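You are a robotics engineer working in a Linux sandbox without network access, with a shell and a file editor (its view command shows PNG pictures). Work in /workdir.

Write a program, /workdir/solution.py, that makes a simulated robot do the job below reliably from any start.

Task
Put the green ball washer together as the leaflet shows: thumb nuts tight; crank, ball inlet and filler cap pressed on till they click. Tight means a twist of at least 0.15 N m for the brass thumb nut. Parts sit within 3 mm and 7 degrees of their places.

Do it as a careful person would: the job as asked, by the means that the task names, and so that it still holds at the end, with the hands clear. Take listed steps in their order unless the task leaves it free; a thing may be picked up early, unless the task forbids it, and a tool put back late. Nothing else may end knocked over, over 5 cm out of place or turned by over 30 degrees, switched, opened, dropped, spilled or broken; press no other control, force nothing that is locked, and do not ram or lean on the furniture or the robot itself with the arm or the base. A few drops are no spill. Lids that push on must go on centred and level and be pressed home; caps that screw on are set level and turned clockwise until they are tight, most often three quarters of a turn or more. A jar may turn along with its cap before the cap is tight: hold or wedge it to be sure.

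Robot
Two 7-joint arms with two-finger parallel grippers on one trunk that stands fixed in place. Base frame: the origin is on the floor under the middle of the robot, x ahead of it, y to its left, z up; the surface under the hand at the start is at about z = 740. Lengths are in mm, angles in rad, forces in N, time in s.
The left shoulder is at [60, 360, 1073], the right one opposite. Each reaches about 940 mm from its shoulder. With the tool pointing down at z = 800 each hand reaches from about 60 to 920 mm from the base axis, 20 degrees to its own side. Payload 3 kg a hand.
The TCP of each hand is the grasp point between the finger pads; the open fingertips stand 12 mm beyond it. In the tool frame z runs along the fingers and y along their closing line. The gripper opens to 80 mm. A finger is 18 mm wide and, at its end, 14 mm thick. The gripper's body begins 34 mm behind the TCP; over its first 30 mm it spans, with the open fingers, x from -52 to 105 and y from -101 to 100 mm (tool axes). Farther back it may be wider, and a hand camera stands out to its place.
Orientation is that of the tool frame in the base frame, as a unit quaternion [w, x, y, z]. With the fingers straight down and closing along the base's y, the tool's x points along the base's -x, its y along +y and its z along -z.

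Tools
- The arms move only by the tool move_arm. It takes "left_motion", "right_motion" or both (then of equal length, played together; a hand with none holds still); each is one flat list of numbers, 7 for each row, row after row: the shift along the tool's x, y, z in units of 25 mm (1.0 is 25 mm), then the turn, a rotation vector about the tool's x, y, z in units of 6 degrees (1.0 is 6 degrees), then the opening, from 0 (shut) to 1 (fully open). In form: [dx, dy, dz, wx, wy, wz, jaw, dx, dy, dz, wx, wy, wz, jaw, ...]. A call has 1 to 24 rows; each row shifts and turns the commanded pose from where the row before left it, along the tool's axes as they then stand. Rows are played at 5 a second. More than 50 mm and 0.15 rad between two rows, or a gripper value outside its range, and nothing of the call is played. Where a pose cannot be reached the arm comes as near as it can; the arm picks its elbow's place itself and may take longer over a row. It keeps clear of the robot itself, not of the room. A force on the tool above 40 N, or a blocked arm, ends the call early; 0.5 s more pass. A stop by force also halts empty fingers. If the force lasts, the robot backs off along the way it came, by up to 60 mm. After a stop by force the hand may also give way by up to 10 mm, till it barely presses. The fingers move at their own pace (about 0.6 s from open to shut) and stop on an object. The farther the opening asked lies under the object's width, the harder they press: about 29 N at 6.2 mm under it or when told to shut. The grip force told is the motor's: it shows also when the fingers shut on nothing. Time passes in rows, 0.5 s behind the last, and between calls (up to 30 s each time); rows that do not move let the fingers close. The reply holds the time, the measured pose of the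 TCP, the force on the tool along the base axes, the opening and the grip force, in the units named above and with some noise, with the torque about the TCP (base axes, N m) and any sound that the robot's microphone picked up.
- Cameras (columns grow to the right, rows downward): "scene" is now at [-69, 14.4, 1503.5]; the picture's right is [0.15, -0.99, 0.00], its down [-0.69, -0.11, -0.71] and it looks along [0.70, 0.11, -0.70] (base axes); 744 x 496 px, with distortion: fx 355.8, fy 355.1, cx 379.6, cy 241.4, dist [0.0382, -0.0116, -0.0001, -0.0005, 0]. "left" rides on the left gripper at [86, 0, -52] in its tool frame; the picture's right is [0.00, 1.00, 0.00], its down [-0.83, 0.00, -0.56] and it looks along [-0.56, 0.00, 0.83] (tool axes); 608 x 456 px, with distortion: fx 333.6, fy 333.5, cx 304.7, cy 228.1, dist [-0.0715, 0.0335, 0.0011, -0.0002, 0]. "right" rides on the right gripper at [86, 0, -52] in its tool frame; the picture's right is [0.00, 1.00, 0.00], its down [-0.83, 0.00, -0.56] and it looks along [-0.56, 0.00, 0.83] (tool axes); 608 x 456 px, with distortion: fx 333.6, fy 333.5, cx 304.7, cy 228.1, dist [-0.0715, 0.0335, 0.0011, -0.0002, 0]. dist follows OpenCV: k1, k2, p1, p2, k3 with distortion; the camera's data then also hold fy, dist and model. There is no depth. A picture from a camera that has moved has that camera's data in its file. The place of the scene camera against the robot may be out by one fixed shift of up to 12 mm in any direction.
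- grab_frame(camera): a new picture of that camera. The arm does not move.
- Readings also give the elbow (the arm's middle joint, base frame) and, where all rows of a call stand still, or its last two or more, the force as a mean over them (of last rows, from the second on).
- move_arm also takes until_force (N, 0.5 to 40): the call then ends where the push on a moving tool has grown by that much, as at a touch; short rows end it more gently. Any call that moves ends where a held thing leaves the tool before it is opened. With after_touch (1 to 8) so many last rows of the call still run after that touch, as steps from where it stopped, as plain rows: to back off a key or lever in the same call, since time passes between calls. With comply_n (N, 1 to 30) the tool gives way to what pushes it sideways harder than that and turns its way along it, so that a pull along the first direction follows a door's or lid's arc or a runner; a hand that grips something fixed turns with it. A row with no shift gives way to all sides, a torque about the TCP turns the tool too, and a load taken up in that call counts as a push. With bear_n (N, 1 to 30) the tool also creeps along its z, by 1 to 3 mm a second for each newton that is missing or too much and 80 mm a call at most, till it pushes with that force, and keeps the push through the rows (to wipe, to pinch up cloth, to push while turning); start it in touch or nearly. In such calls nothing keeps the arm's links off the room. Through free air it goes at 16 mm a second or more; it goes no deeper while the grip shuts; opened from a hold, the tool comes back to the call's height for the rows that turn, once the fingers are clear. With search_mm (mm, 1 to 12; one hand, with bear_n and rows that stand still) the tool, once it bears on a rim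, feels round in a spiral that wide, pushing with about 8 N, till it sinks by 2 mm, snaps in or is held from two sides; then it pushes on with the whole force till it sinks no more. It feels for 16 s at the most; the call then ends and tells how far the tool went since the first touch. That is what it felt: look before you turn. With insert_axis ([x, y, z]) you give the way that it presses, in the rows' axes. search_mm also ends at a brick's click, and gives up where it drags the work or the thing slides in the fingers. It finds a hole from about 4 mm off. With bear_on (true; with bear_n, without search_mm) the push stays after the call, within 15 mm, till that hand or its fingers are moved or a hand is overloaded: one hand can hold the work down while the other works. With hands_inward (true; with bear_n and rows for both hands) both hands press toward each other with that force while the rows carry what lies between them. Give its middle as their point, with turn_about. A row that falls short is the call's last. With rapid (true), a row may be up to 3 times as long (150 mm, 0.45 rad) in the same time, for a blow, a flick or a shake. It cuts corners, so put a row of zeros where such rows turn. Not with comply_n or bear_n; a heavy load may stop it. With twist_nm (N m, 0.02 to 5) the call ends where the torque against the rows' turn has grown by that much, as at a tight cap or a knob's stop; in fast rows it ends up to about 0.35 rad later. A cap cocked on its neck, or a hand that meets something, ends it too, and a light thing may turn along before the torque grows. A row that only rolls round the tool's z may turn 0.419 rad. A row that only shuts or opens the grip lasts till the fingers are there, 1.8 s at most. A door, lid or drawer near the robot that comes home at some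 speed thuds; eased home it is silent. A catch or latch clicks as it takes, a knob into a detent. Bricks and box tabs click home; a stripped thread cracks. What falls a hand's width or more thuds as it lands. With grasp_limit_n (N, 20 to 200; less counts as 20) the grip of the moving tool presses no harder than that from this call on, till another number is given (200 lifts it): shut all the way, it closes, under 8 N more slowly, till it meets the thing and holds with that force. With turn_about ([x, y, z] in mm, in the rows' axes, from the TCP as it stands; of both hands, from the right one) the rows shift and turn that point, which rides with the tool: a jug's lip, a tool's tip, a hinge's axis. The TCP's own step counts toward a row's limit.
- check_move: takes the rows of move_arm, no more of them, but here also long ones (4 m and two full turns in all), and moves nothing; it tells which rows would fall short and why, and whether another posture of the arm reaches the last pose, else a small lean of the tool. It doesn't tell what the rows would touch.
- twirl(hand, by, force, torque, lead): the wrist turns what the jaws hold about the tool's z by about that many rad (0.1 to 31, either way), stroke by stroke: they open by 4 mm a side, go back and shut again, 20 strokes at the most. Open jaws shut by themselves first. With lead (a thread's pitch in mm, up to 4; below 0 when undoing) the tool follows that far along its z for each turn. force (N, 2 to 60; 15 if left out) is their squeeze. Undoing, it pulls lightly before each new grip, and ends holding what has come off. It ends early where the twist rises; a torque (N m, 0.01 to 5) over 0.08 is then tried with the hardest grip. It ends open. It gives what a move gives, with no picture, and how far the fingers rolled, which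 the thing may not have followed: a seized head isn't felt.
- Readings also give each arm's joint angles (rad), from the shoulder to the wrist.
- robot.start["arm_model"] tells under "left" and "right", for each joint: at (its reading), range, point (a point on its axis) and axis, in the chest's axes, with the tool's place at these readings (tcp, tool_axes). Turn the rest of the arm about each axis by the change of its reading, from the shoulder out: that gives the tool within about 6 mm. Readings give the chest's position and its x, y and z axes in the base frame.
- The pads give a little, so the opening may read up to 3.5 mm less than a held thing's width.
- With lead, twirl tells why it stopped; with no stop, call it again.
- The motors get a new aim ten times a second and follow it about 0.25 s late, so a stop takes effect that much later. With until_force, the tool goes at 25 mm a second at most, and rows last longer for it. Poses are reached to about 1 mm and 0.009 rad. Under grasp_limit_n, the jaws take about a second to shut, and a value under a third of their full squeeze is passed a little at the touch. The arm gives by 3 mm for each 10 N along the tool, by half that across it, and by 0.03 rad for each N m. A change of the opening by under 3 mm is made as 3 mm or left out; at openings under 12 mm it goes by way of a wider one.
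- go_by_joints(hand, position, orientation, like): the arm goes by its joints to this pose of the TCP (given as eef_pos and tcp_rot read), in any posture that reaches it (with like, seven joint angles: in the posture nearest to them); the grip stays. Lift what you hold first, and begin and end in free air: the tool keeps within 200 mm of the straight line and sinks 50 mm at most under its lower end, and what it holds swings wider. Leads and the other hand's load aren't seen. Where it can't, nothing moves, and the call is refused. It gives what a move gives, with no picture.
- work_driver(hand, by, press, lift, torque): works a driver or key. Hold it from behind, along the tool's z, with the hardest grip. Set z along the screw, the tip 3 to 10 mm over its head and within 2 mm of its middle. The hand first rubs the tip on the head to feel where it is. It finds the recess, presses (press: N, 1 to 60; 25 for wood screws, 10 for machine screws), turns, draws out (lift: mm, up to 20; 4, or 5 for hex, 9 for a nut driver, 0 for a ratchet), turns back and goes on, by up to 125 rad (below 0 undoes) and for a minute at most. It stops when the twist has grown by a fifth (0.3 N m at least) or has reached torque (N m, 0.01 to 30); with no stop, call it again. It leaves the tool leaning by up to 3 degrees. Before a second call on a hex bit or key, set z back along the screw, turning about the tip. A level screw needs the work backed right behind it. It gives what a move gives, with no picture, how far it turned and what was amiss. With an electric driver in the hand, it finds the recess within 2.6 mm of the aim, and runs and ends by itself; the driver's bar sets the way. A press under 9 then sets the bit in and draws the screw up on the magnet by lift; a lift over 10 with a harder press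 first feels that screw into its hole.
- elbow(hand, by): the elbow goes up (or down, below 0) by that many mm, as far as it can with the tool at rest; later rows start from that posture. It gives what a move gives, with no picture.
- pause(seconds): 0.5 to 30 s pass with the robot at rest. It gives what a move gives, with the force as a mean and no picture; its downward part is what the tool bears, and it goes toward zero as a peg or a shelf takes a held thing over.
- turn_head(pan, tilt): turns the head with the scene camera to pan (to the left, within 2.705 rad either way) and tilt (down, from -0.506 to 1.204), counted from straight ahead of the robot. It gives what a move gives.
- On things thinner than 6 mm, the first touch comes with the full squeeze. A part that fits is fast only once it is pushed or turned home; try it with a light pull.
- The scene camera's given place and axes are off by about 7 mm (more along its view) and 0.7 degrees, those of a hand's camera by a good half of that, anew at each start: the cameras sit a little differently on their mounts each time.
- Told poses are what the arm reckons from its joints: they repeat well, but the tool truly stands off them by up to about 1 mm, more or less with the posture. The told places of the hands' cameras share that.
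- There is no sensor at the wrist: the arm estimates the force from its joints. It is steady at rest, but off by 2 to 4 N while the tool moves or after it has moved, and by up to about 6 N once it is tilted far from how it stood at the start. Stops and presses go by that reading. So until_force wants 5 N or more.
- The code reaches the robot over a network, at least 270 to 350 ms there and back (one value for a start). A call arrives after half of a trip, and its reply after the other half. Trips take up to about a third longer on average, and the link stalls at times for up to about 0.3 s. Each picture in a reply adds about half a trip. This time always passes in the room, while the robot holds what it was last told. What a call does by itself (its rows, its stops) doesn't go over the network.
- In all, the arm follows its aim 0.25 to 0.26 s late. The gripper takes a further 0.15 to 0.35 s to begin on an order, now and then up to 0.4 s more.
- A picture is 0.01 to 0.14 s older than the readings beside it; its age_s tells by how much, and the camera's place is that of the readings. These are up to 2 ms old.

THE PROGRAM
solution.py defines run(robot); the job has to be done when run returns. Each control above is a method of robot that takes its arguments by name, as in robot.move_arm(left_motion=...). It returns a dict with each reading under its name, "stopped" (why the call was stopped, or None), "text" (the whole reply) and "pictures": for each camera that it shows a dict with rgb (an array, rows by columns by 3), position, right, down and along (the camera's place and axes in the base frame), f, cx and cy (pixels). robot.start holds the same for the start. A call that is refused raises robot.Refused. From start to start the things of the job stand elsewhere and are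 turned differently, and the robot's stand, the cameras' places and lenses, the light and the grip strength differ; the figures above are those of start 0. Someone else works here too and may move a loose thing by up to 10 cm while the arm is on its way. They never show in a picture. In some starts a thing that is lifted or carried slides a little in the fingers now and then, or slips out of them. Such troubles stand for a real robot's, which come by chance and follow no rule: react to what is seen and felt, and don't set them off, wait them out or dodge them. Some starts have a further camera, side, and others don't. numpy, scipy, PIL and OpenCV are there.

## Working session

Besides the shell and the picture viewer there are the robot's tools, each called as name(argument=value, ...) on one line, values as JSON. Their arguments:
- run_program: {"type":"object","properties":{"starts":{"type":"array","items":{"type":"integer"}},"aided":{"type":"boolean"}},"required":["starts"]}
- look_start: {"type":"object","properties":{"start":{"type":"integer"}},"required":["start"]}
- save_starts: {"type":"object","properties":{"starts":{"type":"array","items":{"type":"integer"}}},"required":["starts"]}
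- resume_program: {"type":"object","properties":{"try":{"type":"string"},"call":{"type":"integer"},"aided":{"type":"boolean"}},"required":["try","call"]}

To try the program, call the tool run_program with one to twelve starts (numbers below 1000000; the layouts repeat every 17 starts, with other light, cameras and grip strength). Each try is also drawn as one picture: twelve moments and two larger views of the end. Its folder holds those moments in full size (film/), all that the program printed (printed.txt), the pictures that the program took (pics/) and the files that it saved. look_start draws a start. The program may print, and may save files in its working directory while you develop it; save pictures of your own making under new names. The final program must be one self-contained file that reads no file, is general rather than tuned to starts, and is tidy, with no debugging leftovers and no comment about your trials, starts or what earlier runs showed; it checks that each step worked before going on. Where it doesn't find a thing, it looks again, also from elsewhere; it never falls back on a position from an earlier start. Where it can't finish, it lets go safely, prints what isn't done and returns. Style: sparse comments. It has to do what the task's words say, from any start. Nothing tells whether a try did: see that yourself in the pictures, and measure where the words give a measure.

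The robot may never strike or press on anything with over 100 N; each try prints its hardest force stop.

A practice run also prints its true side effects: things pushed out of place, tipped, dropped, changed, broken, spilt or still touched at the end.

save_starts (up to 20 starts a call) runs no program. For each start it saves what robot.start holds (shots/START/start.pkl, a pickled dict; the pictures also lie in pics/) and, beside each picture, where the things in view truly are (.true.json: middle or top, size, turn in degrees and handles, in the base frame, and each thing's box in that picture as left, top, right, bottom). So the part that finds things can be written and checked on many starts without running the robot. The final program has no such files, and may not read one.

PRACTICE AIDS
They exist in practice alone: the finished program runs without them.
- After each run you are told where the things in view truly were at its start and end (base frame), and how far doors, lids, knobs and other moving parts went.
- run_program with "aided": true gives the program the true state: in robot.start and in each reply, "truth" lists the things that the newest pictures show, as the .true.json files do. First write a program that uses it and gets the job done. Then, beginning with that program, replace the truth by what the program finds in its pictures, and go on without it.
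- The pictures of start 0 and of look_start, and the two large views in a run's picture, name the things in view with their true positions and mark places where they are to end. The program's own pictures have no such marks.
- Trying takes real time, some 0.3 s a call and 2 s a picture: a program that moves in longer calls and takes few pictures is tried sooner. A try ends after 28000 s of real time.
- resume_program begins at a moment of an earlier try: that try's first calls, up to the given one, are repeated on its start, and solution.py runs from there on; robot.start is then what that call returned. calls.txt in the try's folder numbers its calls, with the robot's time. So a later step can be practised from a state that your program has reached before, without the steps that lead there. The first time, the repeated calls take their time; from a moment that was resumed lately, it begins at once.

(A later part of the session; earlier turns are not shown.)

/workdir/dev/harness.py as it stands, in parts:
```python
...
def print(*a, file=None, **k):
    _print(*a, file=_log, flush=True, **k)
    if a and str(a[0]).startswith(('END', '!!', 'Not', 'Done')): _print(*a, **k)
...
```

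run_program(starts=[219,220,221,222,223,224,225,226,227,228,229,230])

```text
start 219: the program ran to its end; ended at 1222 s after 554 calls; force stops 0; side effects: none; picture: runs/048_start219/film.png
truly, at the start (base frame, mm): blue brush pad middle [827.0, 184.0, 770.0], turned -62.0 degrees; white lower bearing middle [768.0, -56.0, 748.0], turned -104.0 degrees; black upper bearing middle [696.0, -224.0, 756.0], turned -88.0 degrees; blue brush pad middle [829.0, 299.0, 770.0], turned -99.0 degrees; white lower bearing middle [703.0, -112.0, 748.0], turned -80.0 degrees; black upper bearing middle [702.0, -279.0, 756.0], turned -95.0 degrees; cream brush roller middle [820.0, -184.0, 772.0], turned 9.0 degrees; green washer lid middle [675.0, 233.0, 752.0], turned -85.0 degrees; white flag sign middle [776.0, 416.0, 780.0], turned -81.0 degrees; red-handled crank middle [586.0, -125.0, 750.0], turned -31.0 degrees; brass thumb nut middle [593.0, -197.0, 746.0], turned -107.0 degrees; brass thumb nut middle [653.0, -323.0, 746.0], turned -124.0 degrees; brass thumb nut middle [673.0, -170.0, 746.0], turned -82.0 degrees; brass thumb nut middle [543.0, -277.0, 746.0], turned -78.0 degrees; yellow ball inlet middle [609.0, 376.0, 755.0], turned -51.0 degrees; blue filler cap middle [697.0, 385.0, 750.0], turned -57.0 degrees
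truly, at the end (base frame, mm): cream brush roller middle [719.0, 37.0, 807.0], turned 180.0 degrees; green washer lid middle [719.0, 48.0, 852.0], turned -91.0 degrees; white flag sign middle [725.0, 47.0, 880.0], turned -91.0 degrees; red-handled crank middle [719.0, -48.0, 786.0], turned 9.0 degrees; brass thumb nut middle [643.0, -14.0, 851.0], turned -97.0 degrees; brass thumb nut middle [793.0, -16.0, 851.0], turned -107.0 degrees; brass thumb nut middle [644.0, 112.0, 851.0], turned -68.0 degrees; brass thumb nut middle [794.0, 110.0, 851.0], turned -50.0 degrees; yellow ball inlet middle [672.0, 48.0, 854.0], turned -82.0 degrees; blue filler cap middle [774.0, 47.0, 848.0], turned -88.0 degrees; wooden sign holder middle [776.0, 416.0, 750.0], turned -81.0 degrees
Done: the ball washer is put together.

start 220: the program ran to its end; ended at 1423 s after 584 calls; force stops 0; side effects: none; picture: runs/048_start220/film.png
truly, at the start (base frame, mm): blue brush pad middle [883.0, 207.0, 770.0], turned -96.0 degrees; white lower bearing middle [581.0, -15.0, 748.0], turned -92.0 degrees; black upper bearing middle [788.0, -134.0, 756.0], turned -67.0 degrees; blue brush pad middle [856.0, 280.0, 770.0], turned -112.0 degrees; white lower bearing middle [727.0, -140.0, 748.0], turned -69.0 degrees; black upper bearing middle [701.0, -281.0, 756.0], turned -59.0 degrees; cream brush roller middle [806.0, -245.0, 772.0], turned -18.0 degrees; green washer lid middle [698.0, 224.0, 752.0], turned -84.0 degrees; white flag sign middle [791.0, 390.0, 780.0], turned -59.0 degrees; red-handled crank middle [581.0, -86.0, 750.0], turned -24.0 degrees; brass thumb nut middle [652.0, -92.0, 746.0], turned -75.0 degrees; brass thumb nut middle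 [547.0, -173.0, 746.0], turned -84.0 degrees; brass thumb nut middle [602.0, -196.0, 746.0], turned -57.0 degrees; brass thumb nut middle [598.0, -286.0, 746.0], turned -57.0 degrees; yellow ball inlet middle [581.0, 404.0, 755.0], turned -92.0 degrees; blue filler cap middle [717.0, 429.0, 750.0], turned -91.0 degrees
truly, at the end (base frame, mm): cream brush roller middle [717.0, 41.0, 807.0], turned -180.0 degrees; green washer lid middle [718.0, 52.0, 852.0], turned -90.0 degrees; white flag sign middle [723.0, 52.0, 880.0], turned -90.0 degrees; red-handled crank middle [718.0, -44.0, 786.0], turned 40.0 degrees; brass thumb nut middle [792.0, 115.0, 851.0], turned -144.0 degrees; brass thumb nut middle [642.0, 114.0, 851.0], turned -87.0 degrees; brass thumb nut middle [643.0, -12.0, 851.0], turned -56.0 degrees; brass thumb nut middle [793.0, -11.0, 851.0], turned -57.0 degrees; yellow ball inlet middle [671.0, 52.0, 854.0], turned 154.0 degrees; blue filler cap middle [773.0, 53.0, 848.0], turned -135.0 degrees
Trouble: the ball inlet slipped out of the fingers.
Trouble: the ball inlet slipped out of the fingers.
Trouble: the ball inlet slipped out of the fingers.
Done: the ball washer is put together.

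start 221: the program crashed; ended at 7 s after 4 calls; force stops 0; side effects: none; picture: runs/048_start221/film.png
truly, at the start (base frame, mm): blue brush pad middle [805.0, 196.0, 770.0], turned -88.0 degrees; white lower bearing middle [603.0, -77.0, 748.0], turned -86.0 degrees; black upper bearing middle [662.0, -227.0, 756.0], turned -66.0 degrees; blue brush pad middle [902.0, 277.0, 770.0], turned -55.0 degrees; white lower bearing middle [785.0, -58.0, 748.0], turned -89.0 degrees; black upper bearing middle [825.0, -309.0, 756.0], turned -58.0 degrees; cream brush roller middle [805.0, -166.0, 772.0], turned 13.0 degrees; green washer lid middle [643.0, 258.0, 752.0], turned -91.0 degrees; white flag sign middle [799.0, 402.0, 780.0], turned -87.0 degrees; red-handled crank middle [642.0, -143.0, 750.0], turned -14.0 degrees; brass thumb nut middle [541.0, -214.0, 746.0], turned -89.0 degrees; brass thumb nut middle [586.0, -249.0, 746.0], turned -84.0 degrees; brass thumb nut middle [563.0, -158.0, 746.0], turned -107.0 degrees; brass thumb nut middle [601.0, -208.0, 746.0], turned -95.0 degrees; yellow ball inlet middle [590.0, 419.0, 755.0], turned -69.0 degrees; blue filler cap middle [688.0, 403.0, 750.0], turned -56.0 degrees
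truly, at the end (base frame, mm): blue brush pad middle [805.0, 196.0, 770.0], turned -88.0 degrees; white lower bearing middle [603.0, -77.0, 748.0], turned -86.0 degrees; black upper bearing middle [662.0, -227.0, 756.0], turned -66.0 degrees; blue brush pad middle [902.0, 277.0, 770.0], turned -55.0 degrees; white lower bearing middle [785.0, -58.0, 748.0], turned -89.0 degrees; black upper bearing middle [825.0, -309.0, 756.0], turned -58.0 degrees; cream brush roller middle [805.0, -166.0, 772.0], turned 13.0 degrees; green washer lid middle [643.0, 258.0, 752.0], turned -91.0 degrees; white flag sign middle [799.0, 402.0, 780.0], turned -87.0 degrees; red-handled crank middle [642.0, -143.0, 750.0], turned -14.0 degrees; brass thumb nut middle [541.0, -214.0, 746.0], turned -89.0 degrees; brass thumb nut middle [586.0, -249.0, 746.0], turned -84.0 degrees; brass thumb nut middle [563.0, -158.0, 746.0], turned -107.0 degrees; brass thumb nut middle [601.0, -208.0, 746.0], turned -95.0 degrees; yellow ball inlet middle [590.0, 419.0, 755.0], turned -69.0 degrees; blue filler cap middle [688.0, 403.0, 750.0], turned -56.0 degrees
Traceback (most recent call last):
  File "solution.py", line 2389, in run
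    job.assemble()
    ~~~~~~~~~~~~^^
  File "solution.py", line 2349, in assemble
    if not keep_trying(self.prepare, 3):
           ~~~~~~~~~~~^^^^^^^^^^^^^^^^^
  File "solution.py", line 2379, in keep_trying
    if step() is not False:
       ~~~~^^
  File "solution.py", line 1882, in prepare
    bench.find_fixtures()
    ~~~~~~~~~~~~~~~~~~~^^
  File "solution.py", line 1426, in find_fixtures
    self.robot.turn_head(pan=pan, tilt=0.75)
    ~~~~~~~~~~~~~~~~~~~~^^^^^^^^^^^^^^^^^^^^
Refused: no such method

start 222: the program ran to its end; ended at 1656 s after 647 calls; force stops 0; side effects: none; picture: runs/048_start222/film.png
truly, at the start (base frame, mm): blue brush pad middle [877.0, 169.0, 770.0], turned -96.0 degrees; white lower bearing middle [659.0, -81.0, 748.0], turned -62.0 degrees; black upper bearing middle [660.0, -266.0, 756.0], turned -126.0 degrees; blue brush pad middle [878.0, 291.0, 770.0], turned -78.0 degrees; white lower bearing middle [686.0, -185.0, 748.0], turned -78.0 degrees; black upper bearing middle [764.0, -255.0, 756.0], turned -92.0 degrees; cream brush roller middle [841.0, -225.0, 772.0], turned 3.0 degrees; green washer lid middle [694.0, 253.0, 752.0], turned -92.0 degrees; white flag sign middle [825.0, 429.0, 780.0], turned -61.0 degrees; red-handled crank middle [566.0, -126.0, 750.0], turned -29.0 degrees; brass thumb nut middle [587.0, -208.0, 746.0], turned -86.0 degrees; brass thumb nut middle [554.0, -291.0, 746.0], turned -68.0 degrees; brass thumb nut middle [633.0, -200.0, 746.0], turned -102.0 degrees; brass thumb nut middle [766.0, -219.0, 746.0], turned -79.0 degrees; yellow ball inlet middle [620.0, 387.0, 755.0], turned -59.0 degrees; blue filler cap middle [734.0, 405.0, 750.0], turned -64.0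 degrees
truly, at the end (base frame, mm): blue brush pad middle [645.0, 51.0, 809.0], turned 89.0 degrees; cream brush roller middle [720.0, 41.0, 807.0], turned 179.0 degrees; green washer lid middle [721.0, 51.0, 852.0], turned -91.0 degrees; white flag sign middle [726.0, 51.0, 880.0], turned -91.0 degrees; red-handled crank middle [718.0, -45.0, 786.0], turned 171.0 degrees; brass thumb nut middle [646.0, 114.0, 851.0], turned -83.0 degrees; brass thumb nut middle [796.0, 112.0, 851.0], turned -46.0 degrees; brass thumb nut middle [644.0, -12.0, 851.0], turned -104.0 degrees; brass thumb nut middle [794.0, -14.0, 851.0], turned -115.0 degrees; yellow ball inlet middle [674.0, 52.0, 854.0], turned -90.0 degrees; blue filler cap middle [776.0, 51.0, 848.0], turned -94.0 degrees
Trouble: the brush pad slipped out of the fingers.
Trouble: there is no room to take the brush pad.
Trouble: the upper bearing slipped out of the fingers.
Trouble: the thumb nut slipped out of the fingers.
Trouble: the fingers missed the thumb nut.
Trouble: the thumb nut slipped out of the fingers.
Done: the ball washer is put together.

start 223: the program ran to its end; ended at 1326 s after 552 calls; force stops 0; side effects: none; picture: runs/048_start223/film.png
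truly, at the start (base frame, mm): blue brush pad middle [777.0, 226.0, 770.0], turned -106.0 degrees; white lower bearing middle [674.0, -106.0, 748.0], turned -86.0 degrees; black upper bearing middle [808.0, -116.0, 756.0], turned -107.0 degrees; blue brush pad middle [840.0, 238.0, 770.0], turned -106.0 degrees; white lower bearing middle [822.0, -74.0, 748.0], turned -56.0 degrees; black upper bearing middle [662.0, -205.0, 756.0], turned -94.0 degrees; cream brush roller middle [800.0, -221.0, 772.0], turned -11.0 degrees; green washer lid middle [647.0, 237.0, 752.0], turned -94.0 degrees; white flag sign middle [895.0, 401.0, 780.0], turned -121.0 degrees; red-handled crank middle [594.0, -93.0, 750.0], turned 26.0 degrees; brass thumb nut middle [586.0, -218.0, 746.0], turned -95.0 degrees; brass thumb nut middle [570.0, -275.0, 746.0], turned -108.0 degrees; brass thumb nut middle [557.0, -179.0, 746.0], turned -96.0 degrees; brass thumb nut middle [638.0, -266.0, 746.0], turned -101.0 degrees; yellow ball inlet middle [560.0, 406.0, 755.0], turned -100.0 degrees; blue filler cap middle [719.0, 402.0, 750.0], turned -123.0 degrees
truly, at the end (base frame, mm): cream brush roller middle [720.0, 39.0, 807.0], turned 180.0 degrees; green washer lid middle [720.0, 50.0, 852.0], turned -90.0 degrees; white flag sign middle [725.0, 49.0, 880.0], turned -90.0 degrees; red-handled crank middle [719.0, -46.0, 786.0], turned 170.0 degrees; brass thumb nut middle [645.0, 113.0, 851.0], turned -83.0 degrees; brass thumb nut middle [795.0, 112.0, 851.0], turned -93.0 degrees; brass thumb nut middle [644.0, -13.0, 851.0], turned -115.0 degrees; brass thumb nut middle [794.0, -14.0, 851.0], turned -101.0 degrees; yellow ball inlet middle [673.0, 50.0, 854.0], turned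 -131.0 degrees
Trouble: the fingers missed the lower bearing.
Done: the ball washer is put together.

start 224: the program ran to its end; ended at 1251 s after 554 calls; force stops 0; side effects: none; picture: runs/048_start224/film.png
truly, at the start (base frame, mm): blue brush pad middle [775.0, 264.0, 770.0], turned -105.0 degrees; white lower bearing middle [781.0, -70.0, 748.0], turned -118.0 degrees; black upper bearing middle [639.0, -186.0, 756.0], turned -111.0 degrees; blue brush pad middle [820.0, 325.0, 770.0], turned -93.0 degrees; white lower bearing middle [694.0, -204.0, 748.0], turned -79.0 degrees; black upper bearing middle [717.0, -258.0, 756.0], turned -64.0 degrees; cream brush roller middle [792.0, -183.0, 772.0], turned 5.0 degrees; green washer lid middle [649.0, 236.0, 752.0], turned -87.0 degrees; white flag sign middle [883.0, 338.0, 780.0], turned -105.0 degrees; red-handled crank middle [584.0, -96.0, 750.0], turned 17.0 degrees; brass thumb nut middle [576.0, -217.0, 746.0], turned -118.0 degrees; brass thumb nut middle [618.0, -325.0, 746.0], turned -89.0 degrees; brass thumb nut middle [670.0, -124.0, 746.0], turned -110.0 degrees; brass thumb nut middle [640.0, -269.0, 746.0], turned -70.0 degrees; yellow ball inlet middle [612.0, 393.0, 755.0], turned -97.0 degrees; blue filler cap middle [775.0, 402.0, 750.0], turned -92.0 degrees
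truly, at the end (base frame, mm): cream brush roller middle [720.0, 40.0, 807.0], turned -179.0 degrees; green washer lid middle [720.0, 50.0, 852.0], turned -89.0 degrees; white flag sign middle [725.0, 49.0, 880.0], turned -89.0 degrees; red-handled crank middle [720.0, -45.0, 786.0], turned 50.0 degrees; brass thumb nut middle [644.0, -14.0, 851.0], turned -117.0 degrees; brass thumb nut middle [643.0, 112.0, 851.0], turned -61.0 degrees; brass thumb nut middle [793.0, 113.0, 851.0], turned 173.0 degrees; brass thumb nut middle [794.0, -13.0, 851.0], turned -67.0 degrees; yellow ball inlet middle [673.0, 49.0, 854.0], turned -127.0 degrees
Done: the ball washer is put together.

start 225: the program ran to its end; ended at 1376 s after 607 calls; force stops 0; side effects: none; picture: runs/048_start225/film.png
truly, at the start (base frame, mm): blue brush pad middle [792.0, 188.0, 770.0], turned -79.0 degrees; white lower bearing middle [685.0, -103.0, 748.0], turned -78.0 degrees; black upper bearing middle [789.0, -177.0, 756.0], turned -87.0 degrees; blue brush pad middle [779.0, 316.0, 770.0], turned -86.0 degrees; white lower bearing middle [769.0, -73.0, 748.0], turned -117.0 degrees; black upper bearing middle [788.0, -319.0, 756.0], turned -74.0 degrees; cream brush roller middle [880.0, -215.0, 772.0], turned 24.0 degrees; green washer lid middle [655.0, 220.0, 752.0], turned -88.0 degrees; white flag sign middle [776.0, 433.0, 780.0], turned -102.0 degrees; red-handled crank middle [582.0, -106.0, 750.0], turned 15.0 degrees; brass thumb nut middle [653.0, -147.0, 746.0], turned -61.0 degrees; brass thumb nut middle [665.0, -317.0, 746.0], turned -69.0 degrees; brass thumb nut middle [583.0, -229.0, 746.0], turned -110.0 degrees; brass thumb nut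 middle [783.0, -128.0, 746.0], turned -109.0 degrees; yellow ball inlet middle [625.0, 402.0, 755.0], turned -95.0 degrees; blue filler cap middle [587.0, 339.0, 750.0], turned -96.0 degrees
truly, at the end (base frame, mm): blue brush pad middle [643.0, 50.0, 809.0], turned 91.0 degrees; cream brush roller middle [719.0, 41.0, 807.0], turned -179.0 degrees; green washer lid middle [719.0, 51.0, 852.0], turned -89.0 degrees; white flag sign middle [725.0, 51.0, 880.0], turned -89.0 degrees; red-handled crank middle [720.0, -44.0, 786.0], turned 170.0 degrees; brass thumb nut middle [643.0, 113.0, 851.0], turned -37.0 degrees; brass thumb nut middle [793.0, 116.0, 851.0], turned -3.0 degrees; brass thumb nut middle [645.0, -13.0, 851.0], turned -96.0 degrees; brass thumb nut middle [795.0, -10.0, 851.0], turned -140.0 degrees; yellow ball inlet middle [672.0, 50.0, 854.0], turned -124.0 degrees; blue filler cap middle [774.0, 52.0, 848.0], turned -118.0 degrees; wooden sign holder middle [776.0, 433.0, 750.0], turned -102.0 degrees
Trouble: the lower bearing slipped out of the fingers.
Trouble: the upper bearing slipped out of the fingers.
Trouble: the filler cap slipped out of the fingers.
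Done: the ball washer is put together.

start 226: the program ran to its end; ended at 1181 s after 493 calls; force stops 0; side effects: none; picture: runs/048_start226/film.png
truly, at the start (base frame, mm): blue brush pad middle [804.0, 170.0, 770.0], turned -121.0 degrees; white lower bearing middle [726.0, -82.0, 748.0], turned -83.0 degrees; black upper bearing middle [785.0, -235.0, 756.0], turned -112.0 degrees; blue brush pad middle [790.0, 262.0, 770.0], turned -116.0 degrees; white lower bearing middle [701.0, -182.0, 748.0], turned -93.0 degrees; black upper bearing middle [747.0, -332.0, 756.0], turned -83.0 degrees; cream brush roller middle [845.0, -127.0, 772.0], turned -23.0 degrees; green washer lid middle [625.0, 217.0, 752.0], turned -87.0 degrees; white flag sign middle [916.0, 258.0, 780.0], turned -84.0 degrees; red-handled crank middle [622.0, -72.0, 750.0], turned -16.0 degrees; brass thumb nut middle [584.0, -215.0, 746.0], turned -101.0 degrees; brass thumb nut middle [647.0, -330.0, 746.0], turned -94.0 degrees; brass thumb nut middle [649.0, -170.0, 746.0], turned -53.0 degrees; brass thumb nut middle [540.0, -126.0, 746.0], turned -98.0 degrees; yellow ball inlet middle [630.0, 347.0, 755.0], turned -83.0 degrees; blue filler cap middle [778.0, 358.0, 750.0], turned -95.0 degrees
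truly, at the end (base frame, mm): cream brush roller middle [719.0, 40.0, 807.0], turned -179.0 degrees; green washer lid middle [718.0, 51.0, 852.0], turned -89.0 degrees; white flag sign middle [724.0, 51.0, 880.0], turned -89.0 degrees; red-handled crank middle [720.0, -45.0, 786.0], turned 5.0 degrees; brass thumb nut middle [644.0, -13.0, 851.0], turned -102.0 degrees; brass thumb nut middle [794.0, -12.0, 851.0], turned -82.0 degrees; brass thumb nut middle [792.0, 114.0, 851.0], turned -41.0 degrees; brass thumb nut middle [642.0, 113.0, 851.0], turned -101.0 degrees; yellow ball inlet middle [671.0, 50.0, 854.0], turned -112.0 degrees
Done: the ball washer is put together.

start 227: the program ran to its end; ended at 1233 s after 506 calls; force stops 0; side effects: none; picture: runs/048_start227/film.png
truly, at the start (base frame, mm): blue brush pad middle [849.0, 194.0, 770.0], turned -91.0 degrees; white lower bearing middle [763.0, -49.0, 748.0], turned -91.0 degrees; black upper bearing middle [784.0, -264.0, 756.0], turned -103.0 degrees; blue brush pad middle [809.0, 316.0, 770.0], turned -125.0 degrees; white lower bearing middle [657.0, -208.0, 748.0], turned -86.0 degrees; black upper bearing middle [713.0, -226.0, 756.0], turned -76.0 degrees; cream brush roller middle [856.0, -138.0, 772.0], turned -24.0 degrees; green washer lid middle [660.0, 244.0, 752.0], turned -92.0 degrees; white flag sign middle [903.0, 339.0, 780.0], turned -112.0 degrees; red-handled crank middle [572.0, -109.0, 750.0], turned 26.0 degrees; brass thumb nut middle [671.0, -145.0, 746.0], turned -107.0 degrees; brass thumb nut middle [594.0, -308.0, 746.0], turned -81.0 degrees; brass thumb nut middle [545.0, -193.0, 746.0], turned -75.0 degrees; brass thumb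 nut middle [597.0, -182.0, 746.0], turned -92.0 degrees; yellow ball inlet middle [558.0, 384.0, 755.0], turned -66.0 degrees; blue filler cap middle [790.0, 428.0, 750.0], turned -67.0 degrees
truly, at the end (base frame, mm): cream brush roller middle [717.0, 42.0, 807.0], turned -180.0 degrees; green washer lid middle [717.0, 52.0, 852.0], turned -89.0 degrees; white flag sign middle [724.0, 51.0, 880.0], turned -89.0 degrees; red-handled crank middle [718.0, -43.0, 786.0], turned 175.0 degrees; brass thumb nut middle [792.0, 115.0, 851.0], turned -96.0 degrees; brass thumb nut middle [793.0, -11.0, 851.0], turned 73.0 degrees; brass thumb nut middle [642.0, 114.0, 851.0], turned -65.0 degrees; brass thumb nut middle [643.0, -12.0, 851.0], turned -97.0 degrees; yellow ball inlet middle [670.0, 51.0, 854.0], turned -96.0 degrees
Done: the ball washer is put together.

start 228: the program ran to its end; ended at 1171 s after 507 calls; force stops 0; side effects: none; picture: runs/048_start228/film.png
truly, at the start (base frame, mm): blue brush pad middle [846.0, 264.0, 770.0], turned -90.0 degrees; white lower bearing middle [741.0, 23.0, 748.0], turned -103.0 degrees; black upper bearing middle [722.0, -137.0, 756.0], turned -61.0 degrees; blue brush pad middle [849.0, 384.0, 770.0], turned -105.0 degrees; white lower bearing middle [781.0, -16.0, 748.0], turned -97.0 degrees; black upper bearing middle [660.0, -195.0, 756.0], turned -104.0 degrees; cream brush roller middle [796.0, -129.0, 772.0], turned 5.0 degrees; green washer lid middle [690.0, 331.0, 752.0], turned -92.0 degrees; white flag sign middle [848.0, 515.0, 780.0], turned -112.0 degrees; red-handled crank middle [607.0, 19.0, 750.0], turned 23.0 degrees; brass thumb nut middle [544.0, -106.0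, 746.0], turned -64.0 degrees; brass thumb nut middle [585.0, -216.0, 746.0], turned -107.0 degrees; brass thumb nut middle [630.0, -126.0, 746.0], turned -92.0 degrees; brass thumb nut middle [655.0, -84.0, 746.0], turned -128.0 degrees; yellow ball inlet middle [613.0, 467.0, 755.0], turned -107.0 degrees; blue filler cap middle [776.0, 477.0, 750.0], turned -115.0 degrees
truly, at the end (base frame, mm): cream brush roller middle [718.0, 139.0, 807.0], turned 179.0 degrees; green washer lid middle [720.0, 150.0, 852.0], turned -91.0 degrees; white flag sign middle [727.0, 150.0, 880.0], turned -91.0 degrees; red-handled crank middle [716.0, 54.0, 786.0], turned 16.0 degrees; brass thumb nut middle [642.0, 88.0, 851.0], turned -67.0 degrees; brass thumb nut middle [792.0, 85.0, 851.0], turned -97.0 degrees; brass thumb nut middle [795.0, 211.0, 851.0], turned -74.0 degrees; brass thumb nut middle [645.0, 214.0, 851.0], turned -148.0 degrees; yellow ball inlet middle [673.0, 151.0, 854.0], turned -138.0 degrees
Done: the ball washer is put together.

start 229: the program ran to its end; ended at 1189 s after 523 calls; force stops 0; side effects: none; picture: runs/048_start229/film.png
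truly, at the start (base frame, mm): blue brush pad middle [823.0, 195.0, 770.0], turned -88.0 degrees; white lower bearing middle [656.0, -65.0, 748.0], turned -60.0 degrees; black upper bearing middle [659.0, -242.0, 756.0], turned -85.0 degrees; blue brush pad middle [862.0, 250.0, 770.0], turned -86.0 degrees; white lower bearing middle [715.0, -166.0, 748.0], turned -103.0 degrees; black upper bearing middle [819.0, -300.0, 756.0], turned -112.0 degrees; cream brush roller middle [804.0, -168.0, 772.0], turned 13.0 degrees; green washer lid middle [662.0, 225.0, 752.0], turned -81.0 degrees; white flag sign middle [806.0, 405.0, 780.0], turned -89.0 degrees; red-handled crank middle [624.0, -140.0, 750.0], turned -15.0 degrees; brass thumb nut middle [562.0, -202.0, 746.0], turned -80.0 degrees; brass thumb nut middle [636.0, -308.0, 746.0], turned -112.0 degrees; brass thumb nut middle [549.0, -145.0, 746.0], turned -65.0 degrees; brass thumb nut middle [580.0, -281.0, 746.0], turned -119.0 degrees; yellow ball inlet middle [568.0, 401.0, 755.0], turned -112.0 degrees; blue filler cap middle [655.0, 367.0, 750.0], turned -83.0 degrees
truly, at the end (base frame, mm): cream brush roller middle [719.0, 40.0, 807.0], turned 179.0 degrees; green washer lid middle [720.0, 51.0, 852.0], turned -90.0 degrees; white flag sign middle [726.0, 51.0, 880.0], turned -90.0 degrees; red-handled crank middle [718.0, -45.0, 786.0], turned 160.0 degrees; brass thumb nut middle [644.0, -12.0, 851.0], turned -99.0 degrees; brass thumb nut middle [794.0, -13.0, 851.0], turned -96.0 degrees; brass thumb nut middle [644.0, 114.0, 851.0], turned -66.0 degrees; brass thumb nut middle [794.0, 113.0, 851.0], turned -94.0 degrees; yellow ball inlet middle [673.0, 51.0, 854.0], turned -142.0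 degrees; blue filler cap middle [775.0, 50.0, 848.0], turned -113.0 degrees
Done: the ball washer is put together.

start 230: the program ran to its end; ended at 1206 s after 504 calls; force stops 0; side effects: none; picture: runs/048_start230/film.png
truly, at the start (base frame, mm): blue brush pad middle [775.0, 277.0, 770.0], turned -115.0 degrees; white lower bearing middle [757.0, 32.0, 748.0], turned -125.0 degrees; black upper bearing middle [726.0, -139.0, 756.0], turned -76.0 degrees; blue brush pad middle [806.0, 361.0, 770.0], turned -91.0 degrees; white lower bearing middle [743.0, -32.0, 748.0], turned -123.0 degrees; black upper bearing middle [592.0, -172.0, 756.0], turned -58.0 degrees; cream brush roller middle [859.0, -30.0, 772.0], turned -7.0 degrees; green washer lid middle [625.0, 342.0, 752.0], turned -94.0 degrees; white flag sign middle [827.0, 498.0, 780.0], turned -86.0 degrees; red-handled crank middle [622.0, 1.0, 750.0], turned -4.0 degrees; brass thumb nut middle [567.0, -88.0, 746.0], turned -91.0 degrees; brass thumb nut middle [632.0, -218.0, 746.0], turned -57.0 degrees; brass thumb nut middle [669.0, -89.0, 746.0], turned -88.0 degrees; brass thumb nut middle [592.0, -126.0, 746.0], turned -87.0 degrees; yellow ball inlet middle [629.0, 489.0, 755.0], turned -100.0 degrees; blue filler cap middle [730.0, 455.0, 750.0], turned -82.0 degrees
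truly, at the end (base frame, mm): cream brush roller middle [720.0, 140.0, 807.0], turned -179.0 degrees; green washer lid middle [719.0, 151.0, 852.0], turned -89.0 degrees; white flag sign middle [726.0, 151.0, 880.0], turned -89.0 degrees; red-handled crank middle [721.0, 55.0, 786.0], turned 12.0 degrees; brass thumb nut middle [643.0, 212.0, 851.0], turned -74.0 degrees; brass thumb nut middle [645.0, 86.0, 851.0], turned -52.0 degrees; brass thumb nut middle [793.0, 215.0, 851.0], turned -98.0 degrees; brass thumb nut middle [795.0, 89.0, 851.0], turned -95.0 degrees; yellow ball inlet middle [672.0, 150.0, 854.0], turned -129.0 degrees
Trouble: the fingers missed the thumb nut.
Done: the ball washer is put together.
```

```bash
cd /workdir && ls runs/048_start221 runs/048_start221/pics; cat runs/048_start221/calls.txt; sed -n 1395,1470p solution.py; grep -n "Refused" solution.py; sed -n 2335,2400p solution.py
```

```text
runs/048_start221:
calls.txt
film
film.png
pics
printed.txt
solution.py

runs/048_start221/pics:
000_left.json
000_left.png
000_right.json
000_right.png
000_scene.json
000_scene.png
000_side.json
000_side.png
004_scene.json
004_scene.png
1 2.4 s move_arm
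2 6.3 s move_arm
3 6.6 s grab_frame
        poses = []
        for turned, leaned, farther in ways:
            camera = rz(yaw + turned) @ ry(lean + leaned) @ DOWN @ arm.mount
            poses.append(placed(camera, target - (reach + farther) * camera[:3, 2]) @ inv(arm.mount))
        for pose, q, cost in zip(poses, *arm.chain.solve(poses)):
            if cost < 8 and hand.clearance(pose, cloud, self.level + CLEAR - 24) > 20 and arm.chain.clearance(q, cloud) > 28:
                self.travel(arm, pose)
                return True
        return False

    # ------------------------------------------------------------ looking

    def look(self, arm):
        view = View(self.robot.grab_frame(camera=arm.name)['pictures'][arm.name], self.level, arm.hue)
        view.pose = shift(*arm.bias) @ view.told @ arm.camera_error
        self.list_blockers(arm, view)
        return view

    def list_blockers(self, arm, view):
        tool = inv(arm.mount)
        view.blockers = [(arm, FINGER, tool @ rz(side) @ shift(y=arm.opening / 2)) for side in (0, 180)]
        view.blockers += [(t, t.kind.solid, view.local(t.pose)) for t in self.standing()]
        if arm.held:
            view.blockers.append((arm.held, arm.held.kind.solid, tool @ arm.grip))

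    def find_fixtures(self):
        """The tub and the leaflet, roughly, from the head."""
        for arm in self.arms:
            self.park(arm)
        for pan in (None, 0.0, 0.4, -0.4):
            if pan is not None:
                self.robot.turn_head(pan=pan, tilt=0.75)
            view = View(self.robot.grab_frame(camera='scene')['pictures']['scene'], self.level)
            pose = find_tub(view)
            if pose is not None:
                self.tub = Thing(TUB, pose, 'fixed')
                self.leaflet = Thing(LEAFLET, find_leaflet(view, self.tub), 'fixed')
                self.things = [self.tub, self.leaflet]
                return
        raise Trouble('the tub was not found')

    def sight_washer(self, view):
        """Likely poses of the tub within some centimetres of where it is thought to be."""
        bodies, masks, T = self.washer(), tub_masks(view), self.tub.pose
        pieces = [(t.kind.solid, inv(T) @ t.pose) for t in bodies]
        for reach, yaws in ((110, spread(16, 4)), (20, spread(4, 1))):
            T = max((slide_pose(view, pieces, T @ rz(yaw), masks, ((-reach, -reach), (reach, reach))) for yaw in yaws),
                    key=lambda t: t[0])[1]
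        view.blockers = [blocker for blocker in view.blockers if blocker[0] not in self.assembly()]
        found = []
        for rise in (0, -3, 3) if len(bodies) == 1 else (0,):
            poses = T @ twists(spread(9, 1.5), spread(9, 1.5), rise, 0, 0, spread(4, 0.8))
            scores = edge_scores(view, None, pieces[-1][0], view.local(poses @ pieces[-1][1]))
            found.append(poses[scores.argmax()])
        return found

    def find_fingers(self, arm, views):
        """Where the hand's camera sits, roughly, by how it sees the open fingers."""
        told = arm.mount @ inv(arm.camera_error)
        errors = twists(spread(12, 0.8), spread(12, 0.8), spread(21, 1.5), 0, 0, 0)
        for view in views:
            view.blockers = []
        scores = sum(edge_scores(view, arm, FINGER_MARKS, inv(told @ errors)) for view in views)
        sightings = [(view, arm, FINGER_MARKS, lambda x: inv(told @ twist(x))) for view in views]
        x, _ = max((fit_edges(sightings, (8, 8, 12, 0.2, 0.2, 0.4), (4, 3, 2), [*errors[k, :3, 3], 0, 0, 0])
                    for k in np.argsort(-scores)[:20]), key=lambda fit: sum(fit[1]))
        arm.camera_error, arm.mount = twist(x), told @ twist(x)
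        for view in views:
            view.pose = view.told @ arm.camera_error
            self.list_blockers(arm, view)

    def place_tub(self, pose):
        self.leaflet.pose, self.tub.pose = shift(*(pose - self.tub.pose)[:3, 3]) @ self.leaflet.pose, pose

    def calibrate(self, arm):
        """Learns where the hand's camera truly sits, and where the tub stands, from several views of the tub."""
1206:            except self.robot.Refused as refusal:
1252:        except self.robot.Refused:
    def install(self, seat):
        self.tidy(seat)
        thing = seat.thing
        # A part that sat wrongly and was then missed from above is looked for in its seat again.
        if self.amiss(seat) and seat.kind in self.bench.missing() and thing not in self.bench.things:
            thing.state = 'seated'
            self.bench.things.append(thing)
        if not (thing and thing.state == 'seated'):
            self.carry(seat)
        if seat.thing and seat.thing.state == 'seated':
            self.secure(seat)
        return seat.done

    def assemble(self):
        if not keep_trying(self.prepare, 3):
            raise Stuck('the table could not be surveyed')
        for seat in self.seats:
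            self.bench.shunned.clear()
            if not keep_trying(lambda: self.install(seat), 36):
                raise Stuck(f'the {seat.name} could not be fitted')
            keep_trying(self.put_washer_back, 2)

    def lay_down(self, arm):
        """Lowers a part that cannot be put back till it rests on whatever is below, and lets go."""
        lowest = apply(arm.aim @ arm.grip, arm.held.kind.solid.corners)[:, 2].min()
        arm.feel(shift(z=self.bench.level - lowest) @ arm.aim, 6)
        self.let_go(arm, arm.pose @ arm.grip, 'loose')
        arm.set_jaw(arm.width + 12)
        arm.rise(CLEAR)

    def withdraw(self):
        keep_trying(self.tidy, 2)
        for arm in self.bench.arms:
            if arm.held:
                self.lay_down(arm)
        keep_trying(self.put_washer_back, 2)
        for arm in self.bench.arms:
            self.bench.park(arm)


def keep_trying(step, tries):
    """Runs a step till it neither meets trouble nor returns False; tells whether it got through."""
    for _ in range(tries):
        try:
            if step() is not False:
                return True
        except (Trouble, ValueError, cv2.error) as trouble:
            print(f'Trouble: {trouble}.')
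    return False


def run(robot):
    job = Job(robot)
    try:
        job.assemble()
    except Stuck as stuck:
        print(f'Stopped: {stuck}.')
    keep_trying(job.withdraw, 3)
    undone = [seat.name for seat in job.seats if not seat.done]
    unsure = [seat.name for seat in job.seats if seat.done and (seat.press or seat.kind is NUT) and not seat.fast]
    if undone:
        print('Not fitted: ' + ', '.join(undone) + '.')
    if unsure:
        print('In place, but not felt tight or heard to click: ' + ', '.join(unsure) + '.')
    if not undone and not unsure:
        print('Done: the ball washer is put together.')
```

```bash
cd /workdir && ls; ls src dev; cat dev/build.py
```

```text
dev
log.txt
pics
runs
shots
solution.py
src
src_bak1
src_bak10
src_bak11
src_bak12
src_bak13
src_bak2
src_bak3
src_bak4
src_bak5
src_bak6
src_bak7
src_bak8
src_bak9
start0
v
dev:
ba.py
base.py
build.py
c2s.py
cal2.py
cal3.py
cs.py
dims.py
dims2.py
ex1.py
harness.py
inhand.py
kin.py
last.py
leaflets.pkl
lib.py
log.sh
map.py
mc.py
mont.py
motion.py
names.py
ob.py
q1.py
q2.py
q3.py
q4.py
q5.py
q6.py
q7.py
q8.py
q9.py
show.py
solution_034.py
solution_final1.py
src_old
st.py
sub.py
sum.py
t.py
t2.py
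tcal.py
tools.py
tp.py
tru.py
truth.py
why.py
x1.py
x2.py
x3.py
x4.py
x5.py
x6.py
x7.py
x8.py
x9.py
x_alarm.py
x_drop.py

src:
a_geom.py
b_models.py
c_vision.py
d_kit.py
e_find.py
f_arm.py
g_bench.py
h_plan.py
i_job.py
"""build.py [final] | [extra.py ...] [state.pkl]"""
import sys,glob,base64
src='\n\n'.join(open(f).read().strip('\n')+'\n' for f in sorted(glob.glob('/workdir/src/*.py')))
if sys.argv[1:]==['final']: src='\n'.join(l for l in src.split('\n') if not l.endswith('#dbg'))
else:
    src+='\n\n'+open('/workdir/dev/harness.py').read()
    for a in sys.argv[1:]:
        src+='\n\n'+(f"STATE = globals().get('STATE', []) + [{base64.b64encode(open(a,'rb').read())!r}]\n" if a.endswith('.pkl') else open(a).read())
open('/workdir/solution.py','w').write(src); compile(src,'solution.py','exec'); print(len(src.split('\n')),'lines')
```

```bash
cd /workdir && cat runs/048_start221/pics/004_scene.json; echo; cat runs/048_start221/pics/000_scene.json; echo; cat runs/048_start221/pics/000_side.json; echo; python3 -c "
from PIL import Image
a=[Image.open('runs/048_start221/pics/'+n).convert('RGB') for n in ('000_scene.png','004_scene.png','000_side.png')]
W=sum(i.width for i in a[:2]); H=max(i.height for i in a[:2])+a[2].height
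m=Image.new('RGB',(W,H)); m.paste(a[0],(0,0)); m.paste(a[1],(a[0].width,0)); m.paste(a[2],(0,a[0].height)); m.save('v/a.png'); print(m.size)"; grep -n "def find_tub" -A48 src/e_find.py; grep -n "def tub_masks" -A16 src/*.py; grep -n "def find_leaflet" -A30 src/e_find.py
```

```text
{"position": [87.9, -663.5, 2249.2], "right": [0.8854, -0.4647, 0.0], "down": [-0.3022, -0.5757, -0.7597], "along": [0.3531, 0.6727, -0.6502], "f": 261.4, "cx": 379.6, "cy": 241.4, "fy": 260.9, "dist": [0.0382, -0.0116, -0.0001, -0.0005, 0], "model": "radial", "age_s": 0.109}
{"position": [87.9, -663.5, 2249.2], "right": [0.8854, -0.4647, 0.0], "down": [-0.3022, -0.5757, -0.7597], "along": [0.3531, 0.6727, -0.6502], "f": 261.4, "cx": 379.6, "cy": 241.4, "fy": 260.9, "dist": [0.0382, -0.0116, -0.0001, -0.0005, 0], "model": "radial", "age_s": 0.081}
{"position": [1177.6, 16361.2, 2251.6], "right": [-0.8649, 0.502, 0.0], "down": [0.2668, 0.4596, -0.8471], "along": [-0.4253, -0.7326, -0.5314], "f": 380.7, "cx": 393.7, "cy": 261.5, "fy": 381.5, "dist": [0.0191, 0.0019, -0.0012, 0.002, 0], "model": "radial", "age_s": 0.117}
(1488, 1000)
200:def find_tub(view):
201-    """The tub in a view from afar, told from the lid by its yellow label."""
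202-    masks, pieces, found = tub_masks(view), [(TUB.solid, np.eye(4))], []
203-    for centre, _ in blobs(view.colours == YELLOW, 40)[:6]:
204-        label = view.on_level(centre, view.level + 60)[0]
205-        if within_reach(label):
206-            reach = 25 * view.focal / np.linalg.norm(label - view.pose[:3, 3])
207-            found += [slide_pose(view, pieces, shift(*label[:2], view.level) @ rz(yaw) @ shift(90), masks, (-reach, reach))
208-                      for yaw in spread(48, 4)]
209-    score, T = max(found, key=lambda f: f[0], default=(0, None))
210-    return T if score > 0.55 else None
211-
212-
213-def find_leaflet(view, tub):
214-    """The leaflet behind the tub, by its outline and its twelve figures."""
215-    light = np.log(view.tone[..., 0] + 8)
216-    ink = np.minimum(blur(cv2.morphologyEx(light, cv2.MORPH_CLOSE, disc(9)) - light, 1.5), 0.5)
217-    figures, gaps = (apply(ry(25), np.array([(0, y, z) for y in columns for z in (43, 129, 216)]))
218-                     for columns in ((-147, -48, 50, 149), (-198, -97, 1, 99, 198)))
219-    found = []
220-    for yaw in spread(20, 2):
221-        poses = tub.pose @ shift(200) @ twists(spread(90, 4), spread(300, 5), 0, 0, 0, yaw)
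222-        dark, blank = (view.sample(ink, view.pixels(points @ poses[0, :3, :3].T + poses[:, None, :3, 3])).mean(1)
223-                       for points in (figures, gaps))
224-        score = edge_scores(view, None, LEAFLET.solid, view.local(poses)) + 2 * (dark - blank)
225-        found.append((score.max(), poses[score.argmax()]))
226-    return max(found, key=lambda f: f[0])[1]
227-
228-
229-def within_reach(point, margin=0):
230-    return 400 - margin < point[0] < 980 + margin and -620 - margin < point[1] < 720 + margin
231-
232-
src/e_find.py:194:def tub_masks(view):
src/e_find.py-195-    masks = {c: (view.colours == c).astype(np.float32) for c in (GREEN, YELLOW)}
src/e_find.py-196-    masks[PALE], masks[TABLE] = np.full_like(masks[GREEN], 0.5), -masks[GREEN]
src/e_find.py-197-    return masks
src/e_find.py-198-
src/e_find.py-199-
src/e_find.py-200-def find_tub(view):
src/e_find.py-201-    """The tub in a view from afar, told from the lid by its yellow label."""
src/e_find.py-202-    masks, pieces, found = tub_masks(view), [(TUB.solid, np.eye(4))], []
src/e_find.py-203-    for centre, _ in blobs(view.colours == YELLOW, 40)[:6]:
src/e_find.py-204-        label = view.on_level(centre, view.level + 60)[0]
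src/e_find.py-205-        if within_reach(label):
src/e_find.py-206-            reach = 25 * view.focal / np.linalg.norm(label - view.pose[:3, 3])
src/e_find.py-207-            found += [slide_pose(view, pieces, shift(*label[:2], view.level) @ rz(yaw) @ shift(90), masks, (-reach, reach))
src/e_find.py-208-                      for yaw in spread(48, 4)]
src/e_find.py-209-    score, T = max(found, key=lambda f: f[0], default=(0, None))
src/e_find.py-210-    return T if score > 0.55 else None
213:def find_leaflet(view, tub):
214-    """The leaflet behind the tub, by its outline and its twelve figures."""
215-    light = np.log(view.tone[..., 0] + 8)
216-    ink = np.minimum(blur(cv2.morphologyEx(light, cv2.MORPH_CLOSE, disc(9)) - light, 1.5), 0.5)
217-    figures, gaps = (apply(ry(25), np.array([(0, y, z) for y in columns for z in (43, 129, 216)]))
218-                     for columns in ((-147, -48, 50, 149), (-198, -97, 1, 99, 198)))
219-    found = []
220-    for yaw in spread(20, 2):
221-        poses = tub.pose @ shift(200) @ twists(spread(90, 4), spread(300, 5), 0, 0, 0, yaw)
222-        dark, blank = (view.sample(ink, view.pixels(points @ poses[0, :3, :3].T + poses[:, None, :3, 3])).mean(1)
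223-                       for points in (figures, gaps))
224-        score = edge_scores(view, None, LEAFLET.solid, view.local(poses)) + 2 * (dark - blank)
225-        found.append((score.max(), poses[score.argmax()]))
226-    return max(found, key=lambda f: f[0])[1]
227-
228-
229-def within_reach(point, margin=0):
230-    return 400 - margin < point[0] < 980 + margin and -620 - margin < point[1] < 720 + margin
231-
232-
```

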